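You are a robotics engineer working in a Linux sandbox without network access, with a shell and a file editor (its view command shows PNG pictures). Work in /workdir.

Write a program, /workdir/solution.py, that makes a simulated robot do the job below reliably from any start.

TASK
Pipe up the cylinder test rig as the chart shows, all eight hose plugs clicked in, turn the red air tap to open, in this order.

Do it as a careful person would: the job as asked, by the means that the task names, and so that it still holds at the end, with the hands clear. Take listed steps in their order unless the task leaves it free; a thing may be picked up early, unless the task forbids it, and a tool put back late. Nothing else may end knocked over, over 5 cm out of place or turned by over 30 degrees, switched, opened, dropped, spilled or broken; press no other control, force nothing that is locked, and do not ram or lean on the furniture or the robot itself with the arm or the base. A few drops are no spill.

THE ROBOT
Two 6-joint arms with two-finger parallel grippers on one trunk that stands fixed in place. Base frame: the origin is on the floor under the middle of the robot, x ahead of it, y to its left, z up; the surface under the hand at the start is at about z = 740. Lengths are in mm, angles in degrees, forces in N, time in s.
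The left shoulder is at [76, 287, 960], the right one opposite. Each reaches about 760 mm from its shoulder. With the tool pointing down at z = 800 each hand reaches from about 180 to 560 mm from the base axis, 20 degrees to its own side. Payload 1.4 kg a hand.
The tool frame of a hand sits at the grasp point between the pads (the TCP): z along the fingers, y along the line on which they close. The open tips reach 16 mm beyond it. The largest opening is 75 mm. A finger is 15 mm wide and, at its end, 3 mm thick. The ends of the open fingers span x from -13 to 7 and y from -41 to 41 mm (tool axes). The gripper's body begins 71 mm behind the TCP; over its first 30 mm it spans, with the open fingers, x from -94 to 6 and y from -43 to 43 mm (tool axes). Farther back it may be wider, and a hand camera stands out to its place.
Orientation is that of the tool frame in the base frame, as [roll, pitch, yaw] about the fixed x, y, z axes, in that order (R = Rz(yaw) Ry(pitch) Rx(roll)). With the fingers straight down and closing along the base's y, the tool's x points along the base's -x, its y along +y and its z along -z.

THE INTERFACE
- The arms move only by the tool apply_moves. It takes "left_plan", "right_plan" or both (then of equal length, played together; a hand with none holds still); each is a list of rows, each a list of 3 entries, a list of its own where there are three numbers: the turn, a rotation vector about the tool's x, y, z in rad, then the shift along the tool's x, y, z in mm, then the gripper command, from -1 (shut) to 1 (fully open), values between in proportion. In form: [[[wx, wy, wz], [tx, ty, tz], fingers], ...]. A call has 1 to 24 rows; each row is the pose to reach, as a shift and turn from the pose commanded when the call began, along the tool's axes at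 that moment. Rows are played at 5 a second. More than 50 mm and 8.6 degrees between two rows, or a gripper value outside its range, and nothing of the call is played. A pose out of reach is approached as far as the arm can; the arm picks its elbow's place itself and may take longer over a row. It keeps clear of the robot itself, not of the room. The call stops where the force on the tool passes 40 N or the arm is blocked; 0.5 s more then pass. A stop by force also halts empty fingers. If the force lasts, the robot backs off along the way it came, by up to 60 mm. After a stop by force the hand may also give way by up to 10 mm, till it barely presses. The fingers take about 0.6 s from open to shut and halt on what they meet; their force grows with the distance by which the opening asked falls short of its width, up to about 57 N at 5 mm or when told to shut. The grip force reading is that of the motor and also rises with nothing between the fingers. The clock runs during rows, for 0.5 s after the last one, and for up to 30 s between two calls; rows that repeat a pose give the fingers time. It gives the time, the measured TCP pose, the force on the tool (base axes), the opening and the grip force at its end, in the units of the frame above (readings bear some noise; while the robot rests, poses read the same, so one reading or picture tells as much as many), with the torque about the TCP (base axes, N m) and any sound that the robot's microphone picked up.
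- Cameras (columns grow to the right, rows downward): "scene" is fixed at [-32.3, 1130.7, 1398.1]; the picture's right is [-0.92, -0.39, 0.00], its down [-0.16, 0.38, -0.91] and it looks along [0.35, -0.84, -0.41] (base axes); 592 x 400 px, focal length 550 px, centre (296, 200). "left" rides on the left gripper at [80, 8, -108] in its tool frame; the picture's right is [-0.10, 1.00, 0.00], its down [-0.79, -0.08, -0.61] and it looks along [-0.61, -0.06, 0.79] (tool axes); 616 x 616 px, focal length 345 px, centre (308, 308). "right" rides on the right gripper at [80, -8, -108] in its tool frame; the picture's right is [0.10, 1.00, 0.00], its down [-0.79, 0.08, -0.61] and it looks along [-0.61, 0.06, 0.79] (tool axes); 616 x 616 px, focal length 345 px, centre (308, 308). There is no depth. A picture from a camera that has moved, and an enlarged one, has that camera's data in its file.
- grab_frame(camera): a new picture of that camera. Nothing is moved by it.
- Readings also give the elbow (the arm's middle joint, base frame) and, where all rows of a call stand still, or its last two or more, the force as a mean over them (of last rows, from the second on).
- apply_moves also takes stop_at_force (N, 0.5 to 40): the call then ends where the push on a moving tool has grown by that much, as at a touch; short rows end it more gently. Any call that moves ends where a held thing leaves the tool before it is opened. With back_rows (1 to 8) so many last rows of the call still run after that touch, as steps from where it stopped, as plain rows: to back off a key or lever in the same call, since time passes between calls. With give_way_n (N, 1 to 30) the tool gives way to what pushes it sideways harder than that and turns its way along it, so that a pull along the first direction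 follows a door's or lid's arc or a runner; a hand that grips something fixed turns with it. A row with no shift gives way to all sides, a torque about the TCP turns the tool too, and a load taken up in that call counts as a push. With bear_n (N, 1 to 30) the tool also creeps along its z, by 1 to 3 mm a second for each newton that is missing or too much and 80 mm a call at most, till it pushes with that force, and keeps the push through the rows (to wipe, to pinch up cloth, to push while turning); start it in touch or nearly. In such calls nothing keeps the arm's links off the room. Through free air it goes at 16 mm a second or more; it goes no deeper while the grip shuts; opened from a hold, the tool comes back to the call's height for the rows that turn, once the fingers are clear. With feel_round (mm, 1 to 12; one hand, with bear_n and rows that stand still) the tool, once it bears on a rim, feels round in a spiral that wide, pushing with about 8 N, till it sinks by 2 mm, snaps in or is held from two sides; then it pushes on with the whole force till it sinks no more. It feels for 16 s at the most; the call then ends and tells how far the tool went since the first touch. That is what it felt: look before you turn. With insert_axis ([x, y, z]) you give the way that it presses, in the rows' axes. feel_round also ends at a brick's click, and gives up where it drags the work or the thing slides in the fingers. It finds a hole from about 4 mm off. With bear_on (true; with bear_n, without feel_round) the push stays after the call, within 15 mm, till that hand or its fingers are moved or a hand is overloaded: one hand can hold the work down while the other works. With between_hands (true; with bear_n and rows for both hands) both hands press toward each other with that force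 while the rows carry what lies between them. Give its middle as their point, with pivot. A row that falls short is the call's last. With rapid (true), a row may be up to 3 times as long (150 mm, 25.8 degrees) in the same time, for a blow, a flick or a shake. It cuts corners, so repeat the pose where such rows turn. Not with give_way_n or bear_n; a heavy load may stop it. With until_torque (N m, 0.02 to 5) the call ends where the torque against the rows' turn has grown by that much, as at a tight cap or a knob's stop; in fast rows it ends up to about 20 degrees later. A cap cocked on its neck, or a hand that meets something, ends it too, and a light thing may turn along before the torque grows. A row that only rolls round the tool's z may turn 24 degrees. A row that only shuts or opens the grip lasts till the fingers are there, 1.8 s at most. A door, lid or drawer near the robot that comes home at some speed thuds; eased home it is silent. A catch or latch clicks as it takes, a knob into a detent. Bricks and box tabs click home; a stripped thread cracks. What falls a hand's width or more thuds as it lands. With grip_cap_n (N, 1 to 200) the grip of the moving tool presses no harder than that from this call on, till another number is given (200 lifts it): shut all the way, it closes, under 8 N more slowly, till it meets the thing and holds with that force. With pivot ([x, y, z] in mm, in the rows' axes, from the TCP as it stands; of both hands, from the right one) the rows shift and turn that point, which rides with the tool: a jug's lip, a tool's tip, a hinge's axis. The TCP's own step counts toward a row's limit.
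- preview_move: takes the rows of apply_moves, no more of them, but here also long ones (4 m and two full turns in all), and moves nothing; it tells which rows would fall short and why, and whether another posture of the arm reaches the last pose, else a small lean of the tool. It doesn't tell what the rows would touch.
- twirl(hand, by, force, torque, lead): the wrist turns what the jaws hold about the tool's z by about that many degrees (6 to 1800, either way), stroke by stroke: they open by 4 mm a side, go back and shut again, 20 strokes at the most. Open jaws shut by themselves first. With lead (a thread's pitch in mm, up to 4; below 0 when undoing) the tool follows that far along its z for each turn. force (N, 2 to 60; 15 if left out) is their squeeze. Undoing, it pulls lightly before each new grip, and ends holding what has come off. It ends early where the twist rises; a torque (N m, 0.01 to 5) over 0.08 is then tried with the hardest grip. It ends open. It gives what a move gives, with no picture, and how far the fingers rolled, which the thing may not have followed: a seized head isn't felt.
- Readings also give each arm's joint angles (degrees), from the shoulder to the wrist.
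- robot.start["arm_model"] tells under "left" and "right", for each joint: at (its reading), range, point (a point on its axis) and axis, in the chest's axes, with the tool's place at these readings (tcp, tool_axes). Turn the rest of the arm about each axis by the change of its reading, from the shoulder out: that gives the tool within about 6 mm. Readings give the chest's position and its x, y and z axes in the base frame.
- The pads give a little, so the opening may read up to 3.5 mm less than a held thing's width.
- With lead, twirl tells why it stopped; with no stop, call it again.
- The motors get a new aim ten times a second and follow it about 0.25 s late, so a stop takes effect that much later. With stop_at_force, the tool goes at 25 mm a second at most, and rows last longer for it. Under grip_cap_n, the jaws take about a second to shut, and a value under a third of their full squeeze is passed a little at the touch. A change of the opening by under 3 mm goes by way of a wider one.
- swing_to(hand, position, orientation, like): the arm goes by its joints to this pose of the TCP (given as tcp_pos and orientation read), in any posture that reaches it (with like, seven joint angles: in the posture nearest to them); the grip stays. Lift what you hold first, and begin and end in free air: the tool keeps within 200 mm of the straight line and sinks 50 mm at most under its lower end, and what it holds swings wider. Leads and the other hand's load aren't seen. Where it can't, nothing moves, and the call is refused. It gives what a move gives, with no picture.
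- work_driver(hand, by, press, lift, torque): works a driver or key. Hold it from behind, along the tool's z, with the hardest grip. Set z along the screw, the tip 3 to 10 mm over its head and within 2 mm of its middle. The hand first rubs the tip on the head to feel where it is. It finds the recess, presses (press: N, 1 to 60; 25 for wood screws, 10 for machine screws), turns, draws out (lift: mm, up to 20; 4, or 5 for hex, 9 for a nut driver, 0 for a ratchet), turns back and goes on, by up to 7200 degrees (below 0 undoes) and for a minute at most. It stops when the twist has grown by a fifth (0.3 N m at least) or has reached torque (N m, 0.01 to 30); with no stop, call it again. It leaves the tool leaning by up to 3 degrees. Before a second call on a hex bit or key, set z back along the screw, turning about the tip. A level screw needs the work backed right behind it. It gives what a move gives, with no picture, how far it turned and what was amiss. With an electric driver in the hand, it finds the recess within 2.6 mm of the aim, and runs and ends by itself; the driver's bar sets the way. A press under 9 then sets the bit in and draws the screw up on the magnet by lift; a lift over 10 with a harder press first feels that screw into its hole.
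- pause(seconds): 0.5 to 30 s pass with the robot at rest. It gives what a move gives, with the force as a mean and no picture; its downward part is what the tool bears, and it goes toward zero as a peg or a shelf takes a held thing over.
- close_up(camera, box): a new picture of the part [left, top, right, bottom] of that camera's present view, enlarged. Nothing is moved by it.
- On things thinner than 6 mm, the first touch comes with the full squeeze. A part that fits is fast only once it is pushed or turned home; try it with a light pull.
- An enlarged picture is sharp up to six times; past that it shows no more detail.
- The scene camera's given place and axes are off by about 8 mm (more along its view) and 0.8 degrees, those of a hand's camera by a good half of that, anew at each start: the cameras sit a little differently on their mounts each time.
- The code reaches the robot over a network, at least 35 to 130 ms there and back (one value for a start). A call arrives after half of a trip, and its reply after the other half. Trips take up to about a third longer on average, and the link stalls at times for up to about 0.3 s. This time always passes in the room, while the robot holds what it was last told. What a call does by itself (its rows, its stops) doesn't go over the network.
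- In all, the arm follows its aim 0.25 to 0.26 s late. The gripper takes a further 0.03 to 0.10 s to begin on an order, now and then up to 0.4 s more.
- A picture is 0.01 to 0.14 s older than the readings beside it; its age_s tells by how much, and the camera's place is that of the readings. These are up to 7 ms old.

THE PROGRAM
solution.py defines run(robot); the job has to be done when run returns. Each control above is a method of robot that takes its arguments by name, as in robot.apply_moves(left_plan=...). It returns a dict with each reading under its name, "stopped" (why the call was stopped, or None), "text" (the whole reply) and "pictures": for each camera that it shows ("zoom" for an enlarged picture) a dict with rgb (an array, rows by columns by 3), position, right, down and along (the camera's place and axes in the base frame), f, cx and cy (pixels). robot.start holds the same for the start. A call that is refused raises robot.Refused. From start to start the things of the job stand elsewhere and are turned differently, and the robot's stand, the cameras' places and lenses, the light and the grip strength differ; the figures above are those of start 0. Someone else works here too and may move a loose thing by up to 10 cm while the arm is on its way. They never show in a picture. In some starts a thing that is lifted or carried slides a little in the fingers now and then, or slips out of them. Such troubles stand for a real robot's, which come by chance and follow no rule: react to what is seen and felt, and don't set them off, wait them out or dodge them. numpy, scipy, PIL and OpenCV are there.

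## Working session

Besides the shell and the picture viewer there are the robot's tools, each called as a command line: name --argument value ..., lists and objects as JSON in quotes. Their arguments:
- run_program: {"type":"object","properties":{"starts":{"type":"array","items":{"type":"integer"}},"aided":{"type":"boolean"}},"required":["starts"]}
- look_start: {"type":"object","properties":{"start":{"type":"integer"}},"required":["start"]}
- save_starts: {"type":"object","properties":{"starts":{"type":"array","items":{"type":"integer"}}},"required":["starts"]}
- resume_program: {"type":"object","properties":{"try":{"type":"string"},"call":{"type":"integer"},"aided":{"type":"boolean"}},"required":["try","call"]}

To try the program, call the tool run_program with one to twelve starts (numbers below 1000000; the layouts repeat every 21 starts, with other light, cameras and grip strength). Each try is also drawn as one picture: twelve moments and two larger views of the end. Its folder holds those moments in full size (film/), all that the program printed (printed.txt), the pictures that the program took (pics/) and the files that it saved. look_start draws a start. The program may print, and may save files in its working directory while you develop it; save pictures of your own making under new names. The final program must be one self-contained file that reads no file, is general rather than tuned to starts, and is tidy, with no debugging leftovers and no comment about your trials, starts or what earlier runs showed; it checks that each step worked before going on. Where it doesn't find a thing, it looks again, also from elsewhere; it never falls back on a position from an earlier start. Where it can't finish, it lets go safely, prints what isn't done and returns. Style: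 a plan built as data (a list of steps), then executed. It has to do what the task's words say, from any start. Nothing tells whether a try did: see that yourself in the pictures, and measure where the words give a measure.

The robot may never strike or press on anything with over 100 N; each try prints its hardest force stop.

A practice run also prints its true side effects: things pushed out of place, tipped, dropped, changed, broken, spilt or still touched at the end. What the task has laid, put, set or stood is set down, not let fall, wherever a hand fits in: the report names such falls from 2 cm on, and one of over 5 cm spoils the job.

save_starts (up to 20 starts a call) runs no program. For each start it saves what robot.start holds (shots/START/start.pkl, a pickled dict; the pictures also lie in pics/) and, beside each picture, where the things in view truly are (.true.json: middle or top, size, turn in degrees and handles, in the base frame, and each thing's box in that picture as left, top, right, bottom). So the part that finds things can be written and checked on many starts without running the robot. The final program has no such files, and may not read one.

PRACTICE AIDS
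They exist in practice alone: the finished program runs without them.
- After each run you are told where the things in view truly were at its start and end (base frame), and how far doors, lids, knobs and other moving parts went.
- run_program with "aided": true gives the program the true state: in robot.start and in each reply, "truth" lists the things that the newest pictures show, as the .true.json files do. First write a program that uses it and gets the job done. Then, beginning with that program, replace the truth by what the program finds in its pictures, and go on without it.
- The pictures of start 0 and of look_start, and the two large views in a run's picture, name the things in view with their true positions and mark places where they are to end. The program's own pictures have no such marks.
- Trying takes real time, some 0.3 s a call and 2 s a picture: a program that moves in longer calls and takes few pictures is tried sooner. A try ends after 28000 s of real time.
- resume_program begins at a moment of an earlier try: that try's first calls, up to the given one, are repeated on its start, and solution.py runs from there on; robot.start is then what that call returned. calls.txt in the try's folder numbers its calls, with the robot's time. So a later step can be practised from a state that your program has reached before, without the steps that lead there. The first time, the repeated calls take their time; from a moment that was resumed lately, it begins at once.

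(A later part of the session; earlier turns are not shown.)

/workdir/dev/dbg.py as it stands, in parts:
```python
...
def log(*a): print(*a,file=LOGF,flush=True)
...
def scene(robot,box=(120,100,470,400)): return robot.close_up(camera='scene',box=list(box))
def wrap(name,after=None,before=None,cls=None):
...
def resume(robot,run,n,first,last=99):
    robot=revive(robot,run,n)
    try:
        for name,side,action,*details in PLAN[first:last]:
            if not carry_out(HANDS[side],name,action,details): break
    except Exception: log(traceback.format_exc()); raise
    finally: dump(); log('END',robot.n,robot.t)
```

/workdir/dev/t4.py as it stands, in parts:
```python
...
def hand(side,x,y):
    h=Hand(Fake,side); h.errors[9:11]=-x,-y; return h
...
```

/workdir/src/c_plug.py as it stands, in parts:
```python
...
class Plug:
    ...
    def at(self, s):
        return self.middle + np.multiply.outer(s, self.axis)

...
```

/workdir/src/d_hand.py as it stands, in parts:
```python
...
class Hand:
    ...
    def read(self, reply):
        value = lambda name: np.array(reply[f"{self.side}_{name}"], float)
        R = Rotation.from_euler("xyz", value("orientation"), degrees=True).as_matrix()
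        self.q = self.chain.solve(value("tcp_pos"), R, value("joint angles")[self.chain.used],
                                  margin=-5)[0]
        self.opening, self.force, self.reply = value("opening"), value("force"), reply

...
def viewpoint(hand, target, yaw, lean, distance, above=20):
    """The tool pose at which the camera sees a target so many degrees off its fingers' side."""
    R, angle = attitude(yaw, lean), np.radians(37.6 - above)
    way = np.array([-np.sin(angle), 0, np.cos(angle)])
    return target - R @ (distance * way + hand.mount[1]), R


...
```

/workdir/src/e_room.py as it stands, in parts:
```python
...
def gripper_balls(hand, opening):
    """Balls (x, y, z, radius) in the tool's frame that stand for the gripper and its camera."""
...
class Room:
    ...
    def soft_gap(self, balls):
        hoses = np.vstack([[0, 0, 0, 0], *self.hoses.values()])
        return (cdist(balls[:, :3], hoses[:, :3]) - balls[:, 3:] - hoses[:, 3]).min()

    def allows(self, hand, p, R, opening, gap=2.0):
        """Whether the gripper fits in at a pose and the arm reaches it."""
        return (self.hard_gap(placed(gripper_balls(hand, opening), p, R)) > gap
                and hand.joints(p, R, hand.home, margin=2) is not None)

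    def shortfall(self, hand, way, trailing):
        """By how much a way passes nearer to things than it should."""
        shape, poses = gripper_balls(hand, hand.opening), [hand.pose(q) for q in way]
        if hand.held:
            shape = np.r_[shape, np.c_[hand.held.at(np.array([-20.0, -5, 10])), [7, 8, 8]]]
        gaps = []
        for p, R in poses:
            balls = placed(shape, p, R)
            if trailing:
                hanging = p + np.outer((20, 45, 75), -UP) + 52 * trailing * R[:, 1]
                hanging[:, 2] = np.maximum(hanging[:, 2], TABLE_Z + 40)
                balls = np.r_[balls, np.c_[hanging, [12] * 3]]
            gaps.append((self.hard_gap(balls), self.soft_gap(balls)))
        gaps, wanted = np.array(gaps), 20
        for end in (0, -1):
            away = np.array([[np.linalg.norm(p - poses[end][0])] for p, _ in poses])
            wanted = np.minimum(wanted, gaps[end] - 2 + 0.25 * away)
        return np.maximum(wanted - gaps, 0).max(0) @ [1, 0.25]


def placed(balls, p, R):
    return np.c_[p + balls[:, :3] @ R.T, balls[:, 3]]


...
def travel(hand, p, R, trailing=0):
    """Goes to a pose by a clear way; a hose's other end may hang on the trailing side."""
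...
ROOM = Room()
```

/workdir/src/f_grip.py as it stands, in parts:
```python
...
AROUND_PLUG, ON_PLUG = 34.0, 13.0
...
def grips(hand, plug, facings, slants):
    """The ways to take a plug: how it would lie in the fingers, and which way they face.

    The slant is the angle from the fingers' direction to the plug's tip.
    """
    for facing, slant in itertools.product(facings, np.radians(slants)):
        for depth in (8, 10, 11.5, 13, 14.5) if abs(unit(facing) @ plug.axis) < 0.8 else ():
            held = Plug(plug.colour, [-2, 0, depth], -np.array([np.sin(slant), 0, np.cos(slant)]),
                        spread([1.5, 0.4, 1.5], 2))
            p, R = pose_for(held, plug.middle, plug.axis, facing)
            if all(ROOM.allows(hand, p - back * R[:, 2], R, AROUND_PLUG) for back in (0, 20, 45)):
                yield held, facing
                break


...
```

```bash
cd /workdir && cat src/g_job.py src/h_plan.py dev/dbg.py; cat lg.sh mk.sh
```

```text
# ---------------------------------------------------------------- finding the hoses

def table_marks(view):
    """Where on the table hoses and plugs show in a view."""
    maps = colour_maps(view.rgb, 1.0)
    rows, columns = np.nonzero(np.maximum(maps["blue"], maps["warm"])[::3, ::3] > 0.6)
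    return view.at_height(3.0 * np.c_[columns, rows], TABLE_Z + 4)


def survey(hand, colour, attempt):
    """The plugs of a hose on the hand's side of the table, and what else lies there."""
    plugs, marks = [], []
    middle = hand.sign * (RIG_MIDDLE[1] - hand.errors[10]) + 270 + (0, -70, 50)[attempt % 3]
    for lean in (-5, 22):
        travel(hand, *hand.pose(hand.stance(300, middle, 1000, lean)))
        hand.set_fingers(75)
        view = hand.look()
        plugs += lying_plugs(view, colour)
        marks.append(table_marks(view))
    kept = []
    for plug in sorted(plugs, key=lambda plug: -plug.score):
        x, y, _ = plug.middle - RIG_MIDDLE
        if (plug.score > 0.52 and abs(x + 20) < 200 and 0 < hand.sign * y < 430
                and all(np.linalg.norm(plug.middle - other.middle) > 13 for other in kept)):
            kept.append(plug)
    return kept[:2], np.vstack(marks)


def pin_down(hand, prior, yaw, size):
    """Looks for a loose plug on the rig from several sides till two looks agree on one."""
    seen = []
    hand.set_fingers(AROUND_PLUG)
    for turned, lean in ((-25, 30), (20, 35), (0, 10), (-55, 35), (50, 35), (-10, 50)):
        target = seen[0].middle if seen else prior.middle
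        p, R = viewpoint(hand, target, yaw + turned, lean, 150 + size / 2, above=14)
        if not ROOM.allows(hand, p, R, AROUND_PLUG, gap=20):
            continue
        travel(hand, p, R)
        view = hand.look()
        for earlier in seen:
            again = loose_plugs(hand, view, earlier.loosened(1.5, 3), 100)
            if again:
                return again[0]
        seen = sorted(seen + loose_plugs(hand, view, prior, size), key=lambda p: -p.score)[:3]
    raise Setback(f"no loose {prior.colour} plug is to be seen")


# ---------------------------------------------------------------- moving a hose on the table

HANDY_SLANTS = (63, 67, 71)
ANY_SLANTS = (75, 85, 95, 105, 115, 125, 135, 60, -90, -105, -75, -120, -60, -45, 45)


def lay_down(hand, marks):
    """Lays the held plug on a free spot where it can be gripped for plugging in."""
    held, (p, _) = hand.held, hand.pose()
    marks = marks[np.linalg.norm(marks - p, axis=1) > 35]
    spots = [Plug(held.colour, [x, RIG_MIDDLE[1] + hand.sign * y, TABLE_Z + HEX_R], heading(yaw),
                  spread(3, 5))
             for x in range(-240, -120, 20) for y in range(130, 350, 20) for yaw in (0, -15, 15)]

    def cost(spot):
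        room = cdist(spot.at(np.array([-15.0, 10])), marks).min(initial=40)
        return np.linalg.norm(spot.middle - p) + 60 * abs(spot.axis[1]) - 12 * room

    for spot in sorted(spots, key=cost):
        down, R = pose_for(held, spot.middle, spot.axis, -UP)
        if (ROOM.allows(hand, down, R, AROUND_PLUG, gap=-3)
                and ROOM.allows(hand, down + 30 * UP, R, AROUND_PLUG)
                and all(any(grips(hand, spot.changed(np.r_[x, 0, 0, 0, 0, 0], spot.doubt),
                                  [-UP], HANDY_SLANTS[:1])) for x in (-12, 12))):
            travel(hand, down + 30 * UP, R)
            hand.move(down + 8 * UP, R, step=10)
            hand.move(down, R, step=4)
            release(hand, -R[:, 2])
            return spot
    raise Setback("there is no free spot for the hose")


def shift_hose(hand, plugs, marks):
    """Draws a hose to a free spot by one of its plugs; gives that plug before and after."""
    for plug in plugs:
        for grip in grips(hand, plug, [-UP], ANY_SLANTS):
            take(hand, plug, *grip)
            hand.move(hand.pose()[0] + 30 * UP, step=15)
            return plug, lay_down(hand, marks)
    raise Setback(f"the {plugs[0].colour} hose lies out of reach")


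# ---------------------------------------------------------------- the steps

def park(hand, attempt=0):
    if hand.sightings:
        travel(hand, *hand.pose(hand.stance(280, 380, 1020, 0)))
    else:
        hand.follow(hand.sweep(hand.stance(280, 380, 1020, 0)))


def get_bearings(hand, attempt):
    """Finds the rig and learns the arm's errors from pictures of it."""
    hand.sightings = []
    hand.follow(hand.sweep(hand.stance(300, (100, 0, 200)[attempt % 3], 1030, 15)))
    if not find_rig(hand):
        raise Setback("the rig isn't in view")
    views = []
    for yaw, lean, distance in ((20, 10, 330), (0, 45, 260), (60, 45, 260), (55, 15, 300),
                                (20, -5, 340), (25, 50, 280)):
        p, R = viewpoint(hand, RIG_MIDDLE, -hand.sign * yaw, lean, distance)
        while min(ROOM.soft_gap(placed(gripper_balls(hand, 75), p, R)), 30) < 30:
            p = p + 10 * UP
        if ROOM.allows(hand, p, R, 75, gap=30):
            travel(hand, p, R)
            views.append(hand.look())
    if len(hand.sightings) < 4:
        raise Setback("the rig is seen too poorly")
    tips = find_fingertips([view.picture["rgb"] for view in views])
    hand.fingertips = views[-1].picture, hand.opening / 2 + 1.75, tips
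    hand.learn()


def first_plug(hand, attempt, hose):
    """Takes a hose from the table and plugs one end into the cylinder."""
    if hose.cylinder in ROOM.seated:
        return

    def handy_grip(plug):
        return next((grip for grip in grips(hand, plug, [-UP], HANDY_SLANTS)
                     if socket_yaw(hand, grip[0], hose.cylinder, hose.first_yaws) is not None), None)

    plugs, hand.marks = survey(hand, hose.colour, attempt)
    if not plugs:
        raise Setback(f"no {hose.colour} hose is to be seen on the {hand.side}")
    centre = np.mean([plug.middle for plug in plugs], 0)
    plugs.sort(key=lambda plug: -hose.trailing * np.cross(plug.axis, centre - plug.middle)[2])
    plug = plugs[0]
    if not handy_grip(plug):
        moved, plug = shift_hose(hand, plugs, hand.marks)
        if moved is not plugs[0]:
            raise Setback(f"the {hose.colour} hose had to be moved first")
    grip = handy_grip(plug)
    if not grip:
        raise Setback(f"the {hose.colour} plug can't be gripped for plugging in")
    take(hand, plug, *grip)
    yaw = socket_yaw(hand, grip[0], hose.cylinder, hose.first_yaws)
    hand.move(hand.pose()[0] + 60 * UP, step=20)
    travel(hand, *over_socket(hand.held, hose.cylinder, yaw, 85, -40 * heading(yaw)), hose.trailing)
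    hand.move(*over_socket(hand.held, hose.cylinder, yaw, 85))
    hand.move(*over_socket(hand.held, hose.cylinder, yaw, 25), step=15)
    beside = socket(hose.cylinder) + 50 * heading(yaw + 90 * hose.trailing) - 19 * UP
    try:
        plug_in(hand, hose.cylinder, (yaw,) + hose.first_yaws)
    finally:
        if hose.cylinder in ROOM.seated:
            ROOM.hoses[hose] = arch(seat(hose.cylinder), beside)
            hand.beside = beside


def second_plug(hand, attempt, hose):
    """Takes the free end of a hose that stands on the rig and plugs it into the valve block."""
    if hose.valve in ROOM.seated:
        return
    prior = Plug(hose.colour, hand.beside, UP, spread([15, 15, 5], [14, 14, 2]))
    plug = pin_down(hand, prior, hose.grip_yaws[0], 130)
    ROOM.hoses[hose] = arch(seat(hose.cylinder), plug.middle)
    grip = next(grips(hand, plug, [heading(yaw) for yaw in hose.grip_yaws], (56, 50, 62, 44)), None)
    if not grip:
        raise Setback(f"the free {hose.colour} plug can't be gripped")
    take(hand, plug, *grip)
    facing = grip[1]
    yaw = socket_yaw(hand, hand.held, hose.valve, hose.second_yaws)
    if yaw is None:
        raise Setback(f"socket {hose.valve} is out of reach")
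    hand.move(hand.pose()[0] + 50 * UP, step=15)
    corners = [(*plug.middle[:2], 860), *hose.detour, socket(hose.valve) + 64 * UP - 30 * heading(yaw)]
    for part, corner in zip(np.linspace(0, 1, len(corners)), corners):
        hand.move(*pose_for(hand.held, np.array(corner), UP,
                            (1 - part) * facing + part * heading(yaw)), step=20)
    hand.move(*over_socket(hand.held, hose.valve, yaw, 25), step=15)
    try:
        plug_in(hand, hose.valve, (yaw,) + hose.second_yaws)
    finally:
        if hose.valve in ROOM.seated:
            ROOM.hoses[hose] = arch(seat(hose.cylinder), seat(hose.valve))


def tap_angle(hand, yaw):
    """How far the red handle is turned, in degrees, from the box that best fits a picture."""
    travel(hand, *viewpoint(hand, TAP_HANDLE, yaw, 30, 230, above=14))
    view = hand.zoom(hand.look(), TAP_HANDLE, 90)
    r, g, b = np.moveaxis(blur(view.rgb, 1.5), 2, 0)
    red = (r > 1.7 * g + 10) & (r > 1.5 * b + 10)
    corners = np.array(list(itertools.product((-26, 20), (-4, 4), (-10, 10))), float)

    def overlap(angle):
        uv = view.pixels(TAP_HANDLE + corners @ turn(UP * np.radians(angle)).T)
        box = cv2.fillConvexPoly(np.zeros(red.shape, np.uint8), cv2.convexHull(uv.astype(int)), 1)
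        return (red & (box > 0)).sum() / (red | (box > 0)).sum()

    angle = max(range(-110, 21), key=overlap)
    if overlap(angle) < 0.5:
        raise Setback("the tap's handle isn't in view")
    return angle


def open_tap(hand, attempt):
    """Turns the tap: first held by the handle's ends, then by its sides."""
    def at_tap(yaw, back=0):
        R = attitude(yaw, 50)
        return TAP_HANDLE + 2 * UP - R @ [-2, 0, 8 + back], R

    for stroke in range(4):
        hand.set_fingers(66)
        angle = tap_angle(hand, (75, 55, 90)[attempt % 3])
        if angle < TAP_OPEN + 4:
            return
        first, last = (90 + angle, 25) if angle > -45 else (90, 78)
        travel(hand, *at_tap(first, 55))
        hand.move(*at_tap(first, 25), step=15)
        hand.settle(*at_tap(first, 25), within=2)
        hand.move(*at_tap(first), step=8)
        hand.set_fingers(0)
        way = [hand.q]
        for yaw in np.linspace(first, last, 3 + int(abs(first - last) / 4))[1:]:
            way += hand.line(*at_tap(yaw), begin=way[-1]) or []
        hand.follow(way[1:], rest=2)
        hand.relax()
        hand.set_fingers(66)
        hand.move(*at_tap(last, 55), step=15)
    raise Setback("the tap doesn't stay open")
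# ---------------------------------------------------------------- the plan

class Hose(NamedTuple):
    """A line of the chart, and how the hand goes about it (yaws are in order of choice)."""
    colour: str
    cylinder: str
    valve: str
    trailing: int           # the free end hangs to the hand's left (1) or right (-1)
    first_yaws: tuple
    grip_yaws: tuple
    second_yaws: tuple
    detour: tuple = ()      # corners that take the free end round an earlier hose


LEFT_BLUE = Hose("blue", "A", "2", -1, (-65, -55, -75, -45), (-5, -20, 10, -35, 25, -50),
                 (5, -5, 15, -15))
LEFT_YELLOW = Hose("yellow", "B", "1", 1, (30, 25, 20, 15), (0, -15, 15, -30, 30),
                   (-65, -55, -75, -45), ((-125, 225, 890), (-80, 285, 900)))
RIGHT_YELLOW = Hose("yellow", "D", "3", -1, (55, 45, 65, 35), (55, 40, 70, 25, 85, 10),
                    (60, 50, 70, 40))
RIGHT_BLUE = Hose("blue", "C", "4", -1, (60, 50, 70, 40), (60, 45, 75, 30, 90),
                  (70, 60, 80, 50))

PLAN = [
    ("make room", "right", park),
    ("find the rig", "left", get_bearings),
    ("blue hose into A", "left", first_plug, LEFT_BLUE),
    ("blue hose into 2", "left", second_plug, LEFT_BLUE),
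    ("yellow hose into B", "left", first_plug, LEFT_YELLOW),
    ("yellow hose into 1", "left", second_plug, LEFT_YELLOW),
    ("make room", "left", park),
    ("find the rig", "right", get_bearings),
    ("yellow hose into D", "right", first_plug, RIGHT_YELLOW),
    ("yellow hose into 3", "right", second_plug, RIGHT_YELLOW),
    ("blue hose into C", "right", first_plug, RIGHT_BLUE),
    ("blue hose into 4", "right", second_plug, RIGHT_BLUE),
    ("open the air tap", "right", open_tap),
    ("take the hand clear", "right", park),
]
ATTEMPTS = 4


def let_go(hand):
    """Puts down what the hand still holds and frees the fingers."""
    try:
        hand.relax()
        release(hand, -hand.pose()[1][:, 2])
    except Setback:
        pass


def carry_out(hand, name, action, details):
    for attempt in range(ATTEMPTS):
        try:
            action(hand, attempt, *details)
            return True
        except Setback as setback:
            print(f"{name}: {setback}")
            let_go(hand)
    return False


def run(robot):
    hands = {side: Hand(robot, side) for side in ("left", "right")}
    for number, (name, side, action, *details) in enumerate(PLAN):
        if not carry_out(hands[side], name, action, details):
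            print("Not done:", "; ".join(step[0] for step in PLAN[number:]))
            return
    print("The rig is piped up and the tap is open.")
# ---- dev helpers
import pickle, time, traceback, functools
np.set_printoptions(precision=1,suppress=True,linewidth=250)
LOGF=open('log.txt','w'); REC=[]; HANDS={}; SNAP={}
def log(*a): print(*a,file=LOGF,flush=True)
_print=print
def print(*a,**k):
    _print(*a,**k)
    if 'file' not in k: log('PRINT',*a)
class Spy:
    def __init__(s,r):
        s.r=r; s.start=r.start; s.Refused=r.Refused; s.n=0; s.truth=r.start.get('truth',[]); s.t=0
        tap=[t for t in s.truth if 'tap' in t['name']]; s.off=np.array(tap[0]['pivot'][:2]+[0.]) if tap else None
    def __getattr__(s,name):
        f=getattr(s.r,name)
        def call(**kw):
            rep=f(**kw); s.n+=1; s.t=rep.get('time_s',s.t)
            if 'truth' in rep: s.truth=rep['truth']
            extra={k:v for k,v in rep.items() if not k.startswith(('left_','right_','chest','left joints','right joints','taken','stops so far','stopped')) and 'times; it has' not in k and k not in('text','pictures','truth','time_s')}
            if extra or rep.get('stopped'): log('   #',s.n,name,'STOP:' if rep.get('stopped') else '',rep.get('stopped') or '',extra)
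            if 'out of reach' in rep.get('text',''): log('   #',s.n,'TEXT',rep['text'][:400])
            return rep
        return call
def yl(R):
    z=R[:,2]; y=R[:,1]; yaw=np.degrees(np.arctan2(-y[0],y[1])); f=np.array([np.cos(np.radians(yaw)),np.sin(np.radians(yaw)),0])
    return np.array([yaw,np.degrees(np.arctan2(z@f,-z[2])),np.degrees(np.arcsin(y[2]))])
def at(h): p,R=h.pose(); return f'#{h.robot.n} t{h.robot.t:.0f} {p}{yl(R).round()} F{h.force.round()} op{h.opening}'
def true_plug(robot,colour,near):
    ts=[t for t in robot.truth if 'plug' in t['name'] and colour in t['name']]
    if not ts or robot.off is None: return None
    t=min(ts,key=lambda t:np.linalg.norm(np.array(t['centre'])-robot.off-near)); t['c']=np.array(t['centre'])-robot.off; return t
def vs(robot,pl):
    t=true_plug(robot,pl.colour,pl.middle)
    s=f'{pl.at(-4.5)} az{np.degrees(np.arctan2(pl.axis[1],pl.axis[0])):.0f} t{angle_between(pl.axis,UP):.0f} s{pl.score:.2f}'
    return s+(f" d{pl.at(-4.5)-t['c']} Ty{t['yaw']:.0f}t{t['tilt']}" if t else '')
def hs(pl): return f'{pl.middle} a{np.degrees(np.arctan2(-pl.axis[0],-pl.axis[2])):.1f} b{np.degrees(np.arcsin(pl.axis[1])):.1f}'
def scene(robot,box=(120,100,470,400)): return robot.close_up(camera='scene',box=list(box))
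def wrap(name,after=None,before=None,cls=None):
    f=getattr(cls,name) if cls else globals()[name]
    @functools.wraps(f)
    def g(*a,**k):
        pre=before(*a,**k) if before else None
        r=f(*a,**k)
        if after: after(r,pre,*a,**k)
        return r
    if cls: setattr(cls,name,g)
    else: globals()[name]=g
wrap('travel',lambda r,pre,h,p,R,*a:log('  travel',at(h),'cpu%.1f'%(time.process_time()-pre)),lambda *a:time.process_time())
wrap('loose_plugs',lambda r,pre,h,v,pr,sz:log('   loose',f'#{h.robot.n}','agree',v.agreeing,[vs(h.robot,p) for p in r]))
wrap('survey',lambda r,pre,h,*a:log(' survey',[vs(h.robot,p) for p in r[0]]))
wrap('take',lambda r,pre,h,*a:log(' took',at(h),hs(h.held)))
wrap('lay_down',lambda r,pre,h,*a:log(' laid',r.middle,r.axis))
wrap('release',lambda r,pre,h,*a:log(' released',at(h)))
wrap('tap_angle',lambda r,pre,h,*a:log(' tap',r,[t.get('now') for t in h.robot.truth if 'tap' in t['name']]))
wrap('socket_yaw',lambda r,pre,*a:None)
LAST={}
def _fp(r,pre,view,prior,dist,gripped=False):
    if gripped:
        LAST['held']=r; REC.append(dict(n=list(HANDS.values())[0].robot.n,picture={k:v for k,v in view.picture.items()},rgb=view.rgb.clip(0,255).astype(np.uint8),R=view.R,t=view.t,prior=(prior.colour,prior.middle,prior.axis)))
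        REC[-1]['picture'].pop('rgb'); log('   heldfit',[hs(p)+f' s{p.score:.2f} {np.round(p.parts,2).tolist()}' for p in r])
wrap('find_plugs',_fp)
def _lh(r,pre,h):
    p,R=h.pose(); log('  held',at(h),hs(h.held),'|',vs(h.robot,h.held.carried(p,R)))
    t=true_plug(h.robot,h.held.colour,p)
    if t: REC[-1]['true']=(R.T@(t['c']-p),t['tilt'],R.T@UP)
wrap('look_at_held',_lh)
PR={}
def _pb(h,port): PR['on']=port; PR['l']=[]; PR['tip']=h.held.at(PLUG_TIP); p,R=h.pose(); PR['l'].append(f'{p+R@PR["tip"]-socket(port)}')
def _pa(r,pre,h,port): PR['on']=None; log('  press',port,r,*PR['l'])
wrap('press_in',_pa,_pb)
def _pl(r,pre,h,c):
    if PR.get('on'): p,R=h.pose(); w=p+R@PR['tip']-socket(PR['on']); PR['l'].append(f'({w[0]:.0f},{w[1]:.0f},{w[2]:.1f}|{h.force[2]:.0f})')
wrap('play',_pl,cls=Hand)
_settle=Hand.settle
def settle(h,p,R,within=.8,tries=4):
    e=[]
    for _ in range(tries):
        e.append(h.pose()[0]-p); n=h.robot.n; _settle(h,p,R,within,1)
        if h.robot.n==n: break
    else: e.append(h.pose()[0]-p)
    if len(e)>3: log('    settle',*e)
Hand.settle=settle
_init=Hand.__init__
def init(h,robot,side): _init(h,robot,side); HANDS[side]=h
Hand.__init__=init
def snapshot(robot):
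    st={s:{k:v for k,v in h.__dict__.items() if k not in('robot','reply','chain','held','fingertips')} for s,h in HANDS.items()}
    for s,h in HANDS.items():
        if h.fingertips: st[s]['fingertips']=({k:(v if k!='rgb' else v[:1,:1]) for k,v in h.fingertips[0].items()},)+h.fingertips[1:]
    import copy
    SNAP[robot.n]=copy.deepcopy((st,list(ROOM.seated),{tuple(k):v for k,v in ROOM.hoses.items()},robot.off,{k:robot.start[k] for k in('arm_model','chest position')}))
_co=carry_out
def carry_out(h,name,action,details):
    log('STEP',name,h.side,f'#{h.robot.n} t{h.robot.t:.0f}'); snapshot(h.robot); r=_co(h,name,action,details)
    if SCENES and action in(first_plug,second_plug,open_tap): scene(h.robot)
    return r
SCENES=True
_run=run
def dump(): pickle.dump(REC,open('rec.pkl','wb')); pickle.dump(SNAP,open('snap.pkl','wb'))
def run(robot):
    robot=Spy(robot)
    try: _run(robot)
    except Exception: log(traceback.format_exc()); raise
    finally: dump(); log('END',robot.n,robot.t)
def revive(robot,run,n):
    st,seated,hoses,off,start=pickle.load(open(f'/workdir/runs/{run}/snap.pkl','rb'))[n]
    robot=Spy(robot); robot.off=off; robot.n=n; rep=robot.pause(seconds=.5); S=pickle.load(open('/workdir/shots/0/start.pkl','rb')); robot.start={**S,**start}
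    for s in st: h=Hand(robot,s); h.__dict__.update(st[s]); h.read(rep)
    ROOM.seated=seated
    for k,v in hoses.items(): ROOM.hoses[[h for h in globals().values() if isinstance(h,Hose) and h.cylinder==k[1]][0]]=v
    return robot
def resume(robot,run,n,first,last=99):
    robot=revive(robot,run,n)
    try:
        for name,side,action,*details in PLAN[first:last]:
            if not carry_out(HANDS[side],name,action,details): break
    except Exception: log(traceback.format_exc()); raise
    finally: dump(); log('END',robot.n,robot.t)
#!/bin/bash
# usage: lg.sh [run-dir-prefix] [from-pattern] [to-pattern]
d=$(ls -d /workdir/runs/${1}* | tail -1); sed -n "/${2:-.}/,/${3:-^END}/p" $d/log.txt | sed "s/array//g;s/np.float64//g;s/'//g;s/  */ /g;s/\[ /[/g;s/\. / /g;s/\.\]/]/g" | cut -c1-${W:-260}; echo $d
#!/bin/bash
cd /workdir; for f in src/[a-y]_*.py; do cat $f; echo; echo; done > solution.py; cat dev/dbg.py "$@" >> solution.py; python3 -m py_compile solution.py
```

```bash
cd /workdir && W=300 ./lg.sh 016 'STEP yellow hose into D' | grep -v -E 'heldfit' | head -70; ls runs/016_start0/pics | tail -40 | tr '\n' ' '
```

```text
STEP yellow hose into D right #192 t266
 travel #193 t270 [-221.4 -162 998.9][-0 -6 -1] F[-1 -0 -1] op75.2 cpu0.2
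 travel #195 t277 [-217.1 -159.9 1001.9][-1 22 -0] F[2 0 2] op75.2 cpu0.2
 survey [[-201.2 -84.4 748.3] az-19 t89 s0.83 d[-0.2 -0.4 0.3] Ty71t90, [-220.8 -135.7 747 ] az-21 t85 s0.83 d[-1.8 -0.7 -1 ] Ty71t90]
 travel #198 t286 [-176.4 -95.7 800 ][-19 -26 -0] F[-4 -1 1] op33.6 cpu0.3
 loose #200 agree 52 [[-203.2 -86 750 ] az-20 t90 s0.89 d[-2.2 -2 2 ] Ty71t90]
 took #203 t291 [-196 -87.9 761.8][-20 -27 0] F[0 -2 0] op12.8 [-2.1 -0 12 ] a62.9 b0.0
 travel #205 t298 [-183 43.2 909.1][55 62 0] F[-2 -0 0] op12.8 cpu0.3
 held #209 t301 [-157.2 81.5 851.4][55 63 -0] F[1 0 2] op12.8 [-1.9 0.1 12.5] a63.9 b-0.2 | [-150.5 91.3 842.9] az48 t1 s0.78 d[-0.5 0.3 -0.1] Ty145t1
 # 215 apply_moves {heard: snap}
 press D True [-0 0.7 3.8] (-0,-1,-5.6|6) (-1,-1,-9.2|9) (-1,-2,-12.0|10) (-3,-3,-17.8|12) (-1,0,-13.0|4) (1,1,-10.8|-4) (0,-1,-12.6|-0)
 released #221 t316 [-191.6 29.9 846.8][55 65 -0] F[2 3 -4] op34.0
STEP yellow hose into 3 right #222 t316
 travel #223 t319 [-132.5 7.7 845.9][75 35 -0] F[-1 0 1] op34.0 cpu0.3
 loose #225 agree 221 [[-101.8 66.6 773.4] az-57 t10 s0.69 d[0.2 -1.4 0.4] Ty148t9]
 travel #226 t323 [-120.9 55 865.4][55 10 0] F[-2 -3 1] op34.0 cpu0.2
 loose #228 agree 188 []
 loose #229 agree 188 [[-99 72.3 773.6] az16 t17 s0.71 d[-2 -0.7 1.6] Ty145t18]
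 travel #230 t328 [-90.4 14.1 844.6][105 35 0] F[-4 -2 1] op34.0 cpu0.3
 loose #232 agree 107 [[-101 71.1 773.3] az-34 t10 s0.67 d[0 -0.9 0.3] Ty151t10]
 travel #233 t332 [-122.6 28.7 807.3][55 56 10] F[-0 -1 2] op34.0 cpu0.4
 took #237 t338 [-104.9 62.6 780.5][55 56 10] F[-0 -1 0] op13.2 [-3.2 0 9.4] a55.9 b-0.0
 held #243 t344 [-14.4 113.3 838.1][61 54 1] F[-11 -6 -3] op13.2 [-2.4 -0.1 7.6] a51.1 b-0.3 | [-10.7 120.1 831 ] az-101 t3 s0.69 d[2.3 -1.9 2 ] Ty153t2
 press 3 False [0.2 -0.9 3.4] (3,-2,-2.1|1) (3,-1,1.7|-8)
 held #252 t353 [-14.7 113.9 838.7][61 48 1] F[-6 -3 -8] op13.2 [-2.4 -0.1 7.6] a51.6 b-0.2 | [-11.4 120 830.8] az40 t4 s0.70 d[3.6 -1 4.8] Ty152t4
 # 255 apply_moves STOP: stopped in row 2 (right hand): the arm was blocked; the commanded pose is now the measured one {}
PRINT yellow hose into 3: stopped in row 2 (right hand): the arm was blocked; the commanded pose is now the measured one
 released #259 t362 [-36.9 72.8 861.2][61 50 0] F[5 4 -4] op34.4
 # 260 apply_moves {heard: pop, thud}
 travel #260 t366 [-123 17.7 860.1][75 38 -2] F[-1 -0 2] op34.0 cpu0.4
 loose #262 agree 221 []
 travel #263 t370 [-128.3 46.8 865.4][55 9 1] F[-6 -5 -0] op34.0 cpu0.3
 loose #265 agree 176 []
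 travel #266 t375 [-103.8 4.3 844.6][105 35 -1] F[-1 -1 1] op34.0 cpu1.0
 loose #268 agree 130 []
PRINT yellow hose into 3: no loose yellow plug is to be seen
 released #271 t379 [-96.5 -34.7 900 ][103 36 -0] F[2 2 -2] op34.0
 travel #272 t381 [-129.1 10.5 845.6][75 35 -0] F[3 1 -1] op34.0 cpu0.3
 loose #274 agree 198 []
 travel #275 t385 [-128 46.8 868 ][56 9 0] F[-3 -4 -1] op34.0 cpu0.3
 loose #277 agree 178 []
 travel #278 t390 [-102.7 4.8 844.1][105 35 -1] F[0 0 2] op34.0 cpu1.1
 loose #280 agree 127 []
PRINT yellow hose into 3: no loose yellow plug is to be seen
 released #283 t394 [-94.5 -34.7 899.1][103 36 -0] F[0 1 -1] op34.0
 travel #284 t396 [-127.4 13.8 845.5][75 35 -0] F[3 1 -1] op34.0 cpu0.3
 loose #286 agree 201 []
 travel #287 t400 [-129.2 43.4 867.4][56 10 1] F[-4 -3 -1] op34.0 cpu0.3
 loose #289 agree 177 []
 travel #290 t405 [-99.9 6.2 843.7][104 35 -1] F[-1 -0 1] op34.0 cpu0.3
 loose #292 agree 122 []
PRINT yellow hose into 3: no loose yellow plug is to be seen
 released #295 t409 [-91.7 -31.8 898.2][102 36 -1] F[-4 -1 -2] op34.0
PRINT Not done: yellow hose into 3; blue hose into C; blue hose into 4; open the air tap; take the hand clear
END 296 408.7
/workdir/runs/016_start0
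289_zoom.json 289_zoom.png 299_right.json 299_right.png 300_zoom.json 300_zoom.png 302_right.json 302_right.png 303_zoom.json 303_zoom.png 305_right.json 305_right.png 306_zoom.json 306_zoom.png 311_right.json 311_right.png 312_zoom.json 312_zoom.png 314_right.json 314_right.png 315_zoom.json 315_zoom.png 318_right.json 318_right.png 319_zoom.json 319_zoom.png 324_right.json 324_right.png 325_zoom.json 325_zoom.png 327_right.json 327_right.png 328_zoom.json 328_zoom.png 330_right.json 330_right.png 331_zoom.json 331_zoom.png 335_zoom.json 335_zoom.png 
```

View /workdir/start0/pics/000_scene.png

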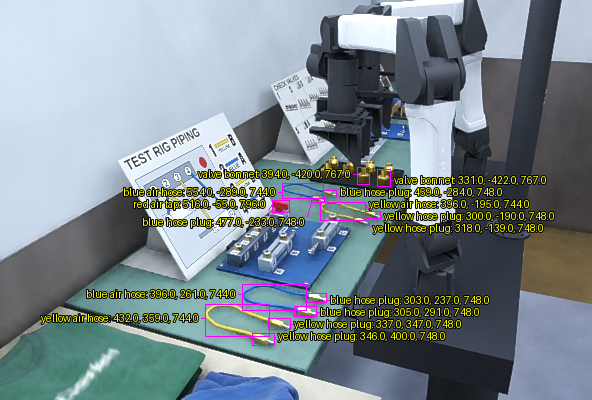

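```bash
cd /workdir && ls runs/016_start0/pics/*.png | sed 's/.*\///' | tail -42 | head -22 | tr '\n' ' '; cat mm.py; P=runs/016_start0/pics; python3 mm.py view/a.png 2 1.0 $P/278_right.png $P/279_zoom.png $P/288_right.png $P/289_zoom.png
```

```text
215_right.png 217_right.png 220_right.png 222_right.png 224_right.png 226_right.png 229_right.png 232_right.png 233_zoom.png 242_right.png 243_zoom.png 257_zoom.png 259_right.png 260_zoom.png 262_right.png 263_zoom.png 264_zoom.png 267_right.png 268_zoom.png 278_right.png 279_zoom.png 288_right.png import sys,cv2,numpy as np
# usage: mm.py out cols scale files...
out,cols,sc=sys.argv[1],int(sys.argv[2]),float(sys.argv[3]); ims=[]
for f in sys.argv[4:]:
    i=cv2.imread(f); i=cv2.resize(i,None,fx=sc,fy=sc,interpolation=cv2.INTER_AREA); cv2.putText(i,f.split('/')[-1][:-4],(3,14),0,0.5,(0,0,255),1); ims.append(i)
h=max(i.shape[0] for i in ims); w=max(i.shape[1] for i in ims)
M=np.zeros((h*((len(ims)+cols-1)//cols),w*cols,3),np.uint8)
for k,i in enumerate(ims): M[k//cols*h:k//cols*h+i.shape[0],k%cols*w:k%cols*w+i.shape[1]]=i
cv2.imwrite(out,M)
```

View /workdir/view/a.png

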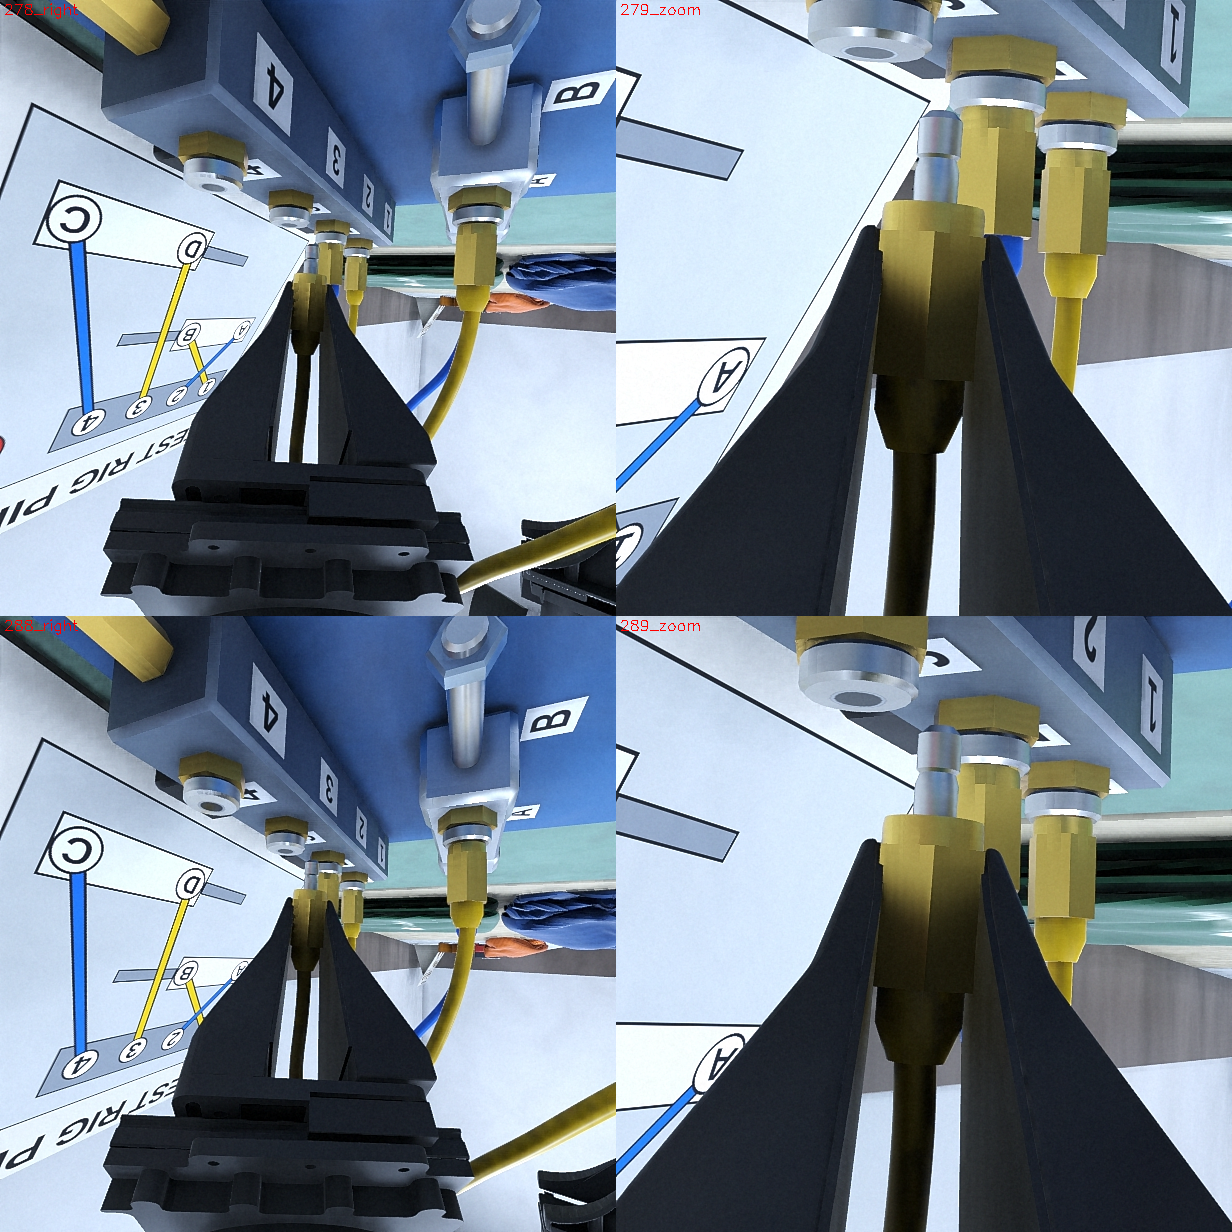

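```bash
cd /workdir && python3 - <<'E'
import re
def sub(f,a,b):
    s=open(f).read(); assert s.count(a)==1,(f,a,s.count(a)); open(f,'w').write(s.replace(a,b))
sub('src/f_grip.py',"for depth in (8, 10, 11.5, 13, 14.5) if","for depth in (11.5, 13, 14.5) if")
sub('src/g_job.py',"""        p, R = viewpoint(hand, target, yaw + turned, lean, 150 + size / 2, above=14)
        if not ROOM.allows(hand, p, R, AROUND_PLUG, gap=20):
            continue
        travel(hand, p, R)
""","""        poses = (viewpoint(hand, target, yaw + turned, lean, distance, above=14)
                 for distance in (240, 270, 300))
        pose = next((pose for pose in poses if ROOM.is_free(hand, *pose)), None)
        if pose is None:
            continue
        travel(hand, *pose)
""")
sub('src/e_room.py',"""    def shortfall(""",'''    def is_free(self, hand, p, R):
        """Whether the arm reaches a pose and the gripper is well clear of everything there."""
        return (self.soft_gap(placed(gripper_balls(hand, hand.opening), p, R)) > 22
                and self.allows(hand, p, R, hand.opening, gap=20))

    def shortfall(''')
sub('src/g_job.py',"(56, 50, 62, 44)), None)","(64, 61, 58, 55, 51, 46)), None)")
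sub('src/h_plan.py',"""                    (60, 50, 70, 40))""","""                    (75, 70, 65, 60, 50), ((-90, -30, 860), (-30, 15, 870), (-10, 70, 865)))""")
sub('src/h_plan.py',"""                  (70, 60, 80, 50))""","""                  (90, 80, 70, 60), ((-85, -110, 860), (-20, -60, 870), (-5, 10, 875)))""")
E
cat > dev/e11.py <<'E'
def _mv(r,pre,h,*a,**k):
    if h.held and len(ROOM.seated)%2 and k.get('step')==20: log('   via',at(h)); scene(h.robot,(200,120,400,280)); h.robot.grab_frame(camera=h.side)
wrap('move',_mv,cls=Hand)
def run(robot): resume(robot,'016_start0',222,9)
E
./mk.sh dev/e11.py; sed -n 218,226p runs/016_start0/calls.txt | cut -c1-150
```

```text
218 312.1 s apply_moves
219 313.9 s apply_moves
220 315.1 s apply_moves
221 316.3 s apply_moves
222 316.3 s close_up
223 319.4 s apply_moves
224 319.5 s grab_frame
225 319.7 s close_up
226 322.9 s apply_moves
```

resume_program --try "016_start0" --call 222 --aided true

```text
start 0: the program ran to its end; ended at 594 s after 238 calls; force stops 0; side effects: none; picture: runs/017_start0/film.png
truly, at the start (base frame, mm): yellow air hose middle [432.0, 359.0, 744.0]; yellow hose plug middle [346.0, 400.0, 748.0], turned 81.0 degrees; yellow hose plug middle [337.0, 347.0, 748.0], turned 81.0 degrees; blue air hose middle [396.0, 261.0, 744.0]; blue hose plug middle [305.0, 291.0, 748.0], turned 88.0 degrees; blue hose plug middle [303.0, 237.0, 748.0], turned 88.0 degrees; yellow air hose middle [396.0, -195.0, 744.0]; yellow hose plug middle [318.0, -139.0, 748.0], turned 71.0 degrees; yellow hose plug middle [300.0, -190.0, 748.0], turned 71.0 degrees; blue air hose middle [554.0, -289.0, 744.0]; blue hose plug middle [477.0, -233.0, 748.0], turned 71.0 degrees; blue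 hose plug middle [459.0, -284.0, 748.0], turned 70.0 degrees; red air tap middle [516.0, -55.0, 796.0], turned to 0.0 degrees (shut 0.0, open -90.0); valve bonnet middle [331.0, -422.0, 767.0], turned 90.0 degrees; valve bonnet middle [394.0, -420.0, 767.0], turned 85.0 degrees
truly, at the end (base frame, mm): yellow air hose middle [491.0, 129.0, 895.0]; yellow hose plug middle [519.0, 170.0, 806.0], turned 29.0 degrees; yellow hose plug middle [444.0, 86.0, 806.0], turned 119.0 degrees; blue air hose middle [485.0, 145.0, 892.0]; blue hose plug middle [444.0, 175.0, 806.0], turned 26.0 degrees; blue hose plug middle [519.0, 120.0, 806.0], turned 35.0 degrees; yellow air hose middle [449.0, 62.0, 892.0]; yellow hose plug middle [370.0, 35.0, 808.0], turned 143.0 degrees; yellow hose plug middle [519.0, 70.0, 806.0], turned -144.0 degrees; blue air hose middle [445.0, -10.0, 890.0]; blue hose plug middle [370.0, -55.0, 807.0], turned 150.0 degrees; blue hose plug middle [519.0, 20.0, 806.0], turned -179.0 degrees; red air tap middle [519.0, -52.0, 796.0], turned to -90.0 degrees (shut 0.0, open -90.0); valve bonnet middle [331.0, -422.0, 767.0], turned 90.0 degrees; valve bonnet middle [394.0, -420.0, 767.0], turned 85.0 degrees; valve body middle [330.0, -487.0, 764.0], turned -83.0 degrees
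truly, parts that move: red air tap turns from 0 (shut) to -90 (open) degrees: 0 at the start, -90 to 0 on the way, -90 at the end
yellow hose into 3: stopped in row 3 (right hand): the arm was blocked; the commanded pose is now the measured one
```

```bash
cd /workdir && W=230 ./lg.sh 017 | grep -v -E 'heldfit|^ travel'; ls runs/017_start0/pics/*.png | sed 's/.*\///;s/.png//' | head -40 | tr '\n' ' '
```

```text
STEP yellow hose into 3 right #223 t317
 loose #226 agree 184 [[-104.2 67.5 772.8] az-126 t16 s0.60 d[-2.2 -0.5 -0.2] Ty148t9]
 loose #229 agree 218 []
 loose #230 agree 218 [[-102 65.7 773.9] az-56 t10 s0.66 d[-0 -2.3 0.9] Ty148t9]
 loose #233 agree 217 [[-103.2 67.9 772.7] az-43 t11 s0.73 d[-1.2 -0.1 -0.3] Ty148t9]
 took #237 t339 [-106.9 61.7 785.1][40 46 11] F[-2 -2 1] op14.4 [-1.4 0 11.1] a46.0 b0.0
 via #239 t342 [-111.9 58 862.3][40 45 -0] F[1 0 -3] op14.4
 via #242 t344 [-103.4 -35.2 860.2][50 44 0] F[2 4 -3] op14.4
 via #245 t346 [-49.5 2.7 860.8][58 43 2] F[-8 0 -5] op14.4
 via #248 t348 [-24.9 55.1 857.5][67 43 1] F[-10 -2 -5] op14.4
 via #251 t349 [-16.4 81.1 854.8][75 44 1] F[-12 -6 -8] op14.4
 held #256 t351 [-10.3 110.1 843.2][76 44 1] F[-10 -6 -7] op14.4 [-0.9 0.1 11.8] a48.1 b-0.1 | [-8.6 118.4 830.8] az56 t4 s0.77 d[3.4 -0.6 4.8] Ty-177t5
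 # 257 apply_moves STOP: stopped in row 3 (right hand): the arm was blocked; the commanded pose is now the measured one {}
PRINT yellow hose into 3: stopped in row 3 (right hand): the arm was blocked; the commanded pose is now the measured one
 released #261 t358 [-35 59.9 862.6][77 44 3] F[6 4 -6] op34.4
 # 262 apply_moves {heard: thud}
 loose #264 agree 191 [[-66.7 80.8 775.4] az-85 t16 s0.68 d[-5.7 -3.2 3.4] Ty156t17]
 loose #267 agree 213 [[-62.1 80.7 774.4] az-78 t16 s0.61 d[-1.1 -3.3 2.4] Ty156t17]
 took #274 t382 [-74.4 72.1 782.6][25 62 15] F[2 1 -0] op12.8 [-3.9 0 14.8] a57.7 b-0.0
 via #276 t386 [-78.6 69.2 862.7][25 57 -0] F[-0 -1 -3] op12.8
 via #279 t388 [-104.2 -35 860.9][36 58 1] F[2 2 -2] op12.8
 via #282 t390 [-41.3 1.4 881.3][48 58 0] F[-1 0 -1] op12.8
 via #285 t391 [-16.5 56 875.8][59 58 0] F[-3 -1 -0] op12.8
 via #288 t393 [-13.3 83.7 866 ][70 58 -0] F[-4 -3 0] op12.8
 held #293 t394 [-3.9 112.3 855.6][71 58 -0] F[-3 -3 0] op12.8 [-4.9 -0.2 18.8] a55.7 b0.5 | [2.6 129.8 845.3] az-129 t2 s0.76 d[-0.4 0.8 1.3] Ty-144t2
 settle [-0.8 -0.3 -2.1] [-0.3 -0.4 -1.6] [1.6 -0.2 0.9] [-1.1 -0.8 -2.3] [-1.7 -0.5 -1.3]
 # 304 apply_moves STOP: stopped in row 2 (right hand): the arm was blocked; the commanded pose is now the measured one {heard: snap}
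 press 3 True [-1.8 -0.6 2.6] (-1,-0,-3.0|4) (-1,-1,-7.7|7) (-1,-1,-9.9|10) (-2,-2,-12.3|14) (-1,1,-11.3|1) (-1,1,-11.5|1) (-0,1,-9.6|-5) (-1,1,-12.1|2)
 released #310 t414 [-38.3 43.2 840.8][70 53 1] F[5 3 -2] op33.6
STEP blue hose into C right #311 t414
 survey [[-63.8 -230.5 747.9] az-19 t88 s0.77 d[-3.8 -1.5 -0.1] Ty70t90, [-41.8 -178 747.3] az-20 t88 s0.75 d[0.2 0 -0.7] Ty71t90]
 loose #320 agree 0 [[-43.8 -180.4 750.1] az-20 t90 s0.89 d[-1.8 -2.4 2.1] Ty71t90]
 took #325 t435 [-38 -182.7 762.7][-20 -15 0] F[-0 -0 -0] op13.2 [-0.7 -0 12 ] a75.0 b-0.0
 released #332 t445 [-119.1 -199.9 829.4][-0 -15 -0] F[0 0 -2] op34.0
 laid [-140 -200 748.1] [1 0 0]
 loose #335 agree 0 [[-143.4 -202.1 750.2] az3 t90 s0.90 d[-2.4 -2.1 2.2] Ty94t90]
 settle [-1.7 -1.6 -1.7] [4.8 0.6 0.5] [-3.9 -0.1 -2.6] [2.8 0.1 1.7] [-3.5 -1.2 -1.1]
 took #344 t457 [-134.7 -201.4 760.9][3 -26 0] F[2 0 -1] op12.8 [-1.2 -0 11.2] a63.2 b0.0
 held #350 t467 [-155.4 -9.9 854.2][60 63 0] F[1 1 1] op12.8 [-1 0 10.8] a64.6 b0.2 | [-150.5 -1.3 845.7] az63 t1 s0.86 d[-0.5 -0.3 -0.3] Ty149t1
 settle [-1.2 -0.3 -1.7] [1.8 1.3 2.1] [-1.6 0.3 -0.5] [1.2 -0.8 0.8] [0.3 0.4 0.4]
 # 360 apply_moves {heard: snap}
 press C True [0.3 0.4 4.4] (-1,-1,-3.9|4) (-1,-2,-8.3|7) (-2,-2,-10.5|13) (-3,-2,-15.7|10) (-1,-0,-11.9|2) (1,-1,-10.0|-7) (-0,-1,-11.8|2)
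 released #366 t486 [-184.9 -64.5 848.6][60 65 0] F[0 3 -4] op34.0
STEP blue hose into 4 right #367 t486
 loose #370 agree 153 [[-109.5 -20.2 772.7] az-0 t18 s0.57 d[-4.5 -2.2 -0.3] Ty152t10]
 loose #373 agree 178 [[-105.4 -20.1 771.8] az-13 t9 s0.58 d[-0.4 -2.1 -1.2] Ty152t10]
 took #378 t500 [-109.6 -29.8 779.1][60 62 8] F[1 0 -0] op12.8 [-3 0 11.1] a64.1 b-0.0
 via #380 t503 [-110.9 -28.1 862.4][60 64 0] F[3 0 -2] op12.8
 via #383 t505 [-90.1 -122.9 860.7][67 64 -1] F[-2 2 1] op12.8
 via #386 t507 [-21.9 -71.8 871.8][75 64 0] F[-4 -1 0] op12.8
 via #389 t509 [-7.7 -0.1 875.9][83 64 0] F[-6 -0 0] op12.8
 via #392 t510 [1.3 33.1 860.5][90 64 -0] F[-4 -1 -0] op12.8
 held #397 t512 [-1.7 63.7 851.6][90 64 -0] F[-5 -3 0] op12.8 [-4.9 0.1 10.7] a58.1 b-0.3 | [-1.9 75.9 846.8] az-88 t6 s0.86 d[-0.9 0.9 1.8] Ty-178t6
 settle [-0.2 -0.3 1.2] [2.7 0.6 0.9] [-2 -0.5 -2.9] [-1 -0.2 -0.5] [-0.6 -0.5 -0.5]
 # 408 apply_moves {heard: snap}
 press 4 True [-0.7 -0.6 3.5] (-0,-1,-3.1|4) (1,-3,-7.7|6) (-0,-2,-10.0|12) (-1,-3,-12.9|10) (-2,-3,-16.7|17) (-1,0,-11.3|-1) (1,-1,-9.9|-3) (1,-1,-11.3|1)
 released #414 t532 [-2 0.7 844.2][90 58 -0] F[4 2 -3] op34.0
STEP open the air tap right #415 t532
 tap -3 [0.0]
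 tap -67 [-63.5]
 tap -83 [-82.7]
 settle [1.4 2.3 1.4] [-1.7 0.9 -2.3] [-1.6 -0.5 -1.1] [0.1 0.3 -3 ] [-1.1 -1 -0.9]
 tap -90 [-90.0]
STEP take the hand clear right #459 t590
END 460 594.1
/workdir/runs/017_start0
258_zoom 261_right 262_zoom 264_right 266_zoom 267_zoom 269_right 270_zoom 278_zoom 279_right 281_zoom 282_right 284_zoom 285_right 287_zoom 288_right 290_zoom 291_right 293_right 294_zoom 302_right 303_zoom 305_right 306_zoom 317_zoom 318_right 320_zoom 321_right 323_zoom 324_right 326_zoom 327_right 329_zoom 330_right 332_right 333_zoom 352_zoom 355_right 357_right 361_right 
```

```bash
cd /workdir && P=runs/017_start0/pics; python3 mm.py view/a.png 4 0.55 $P/278_zoom.png $P/281_zoom.png $P/284_zoom.png $P/290_zoom.png $P/279_right.png $P/282_right.png $P/285_right.png $P/291_right.png $P/317_zoom.png $P/320_zoom.png $P/323_zoom.png $P/329_zoom.png $P/318_right.png $P/321_right.png $P/324_right.png $P/330_right.png
```

```text
(no output)
```

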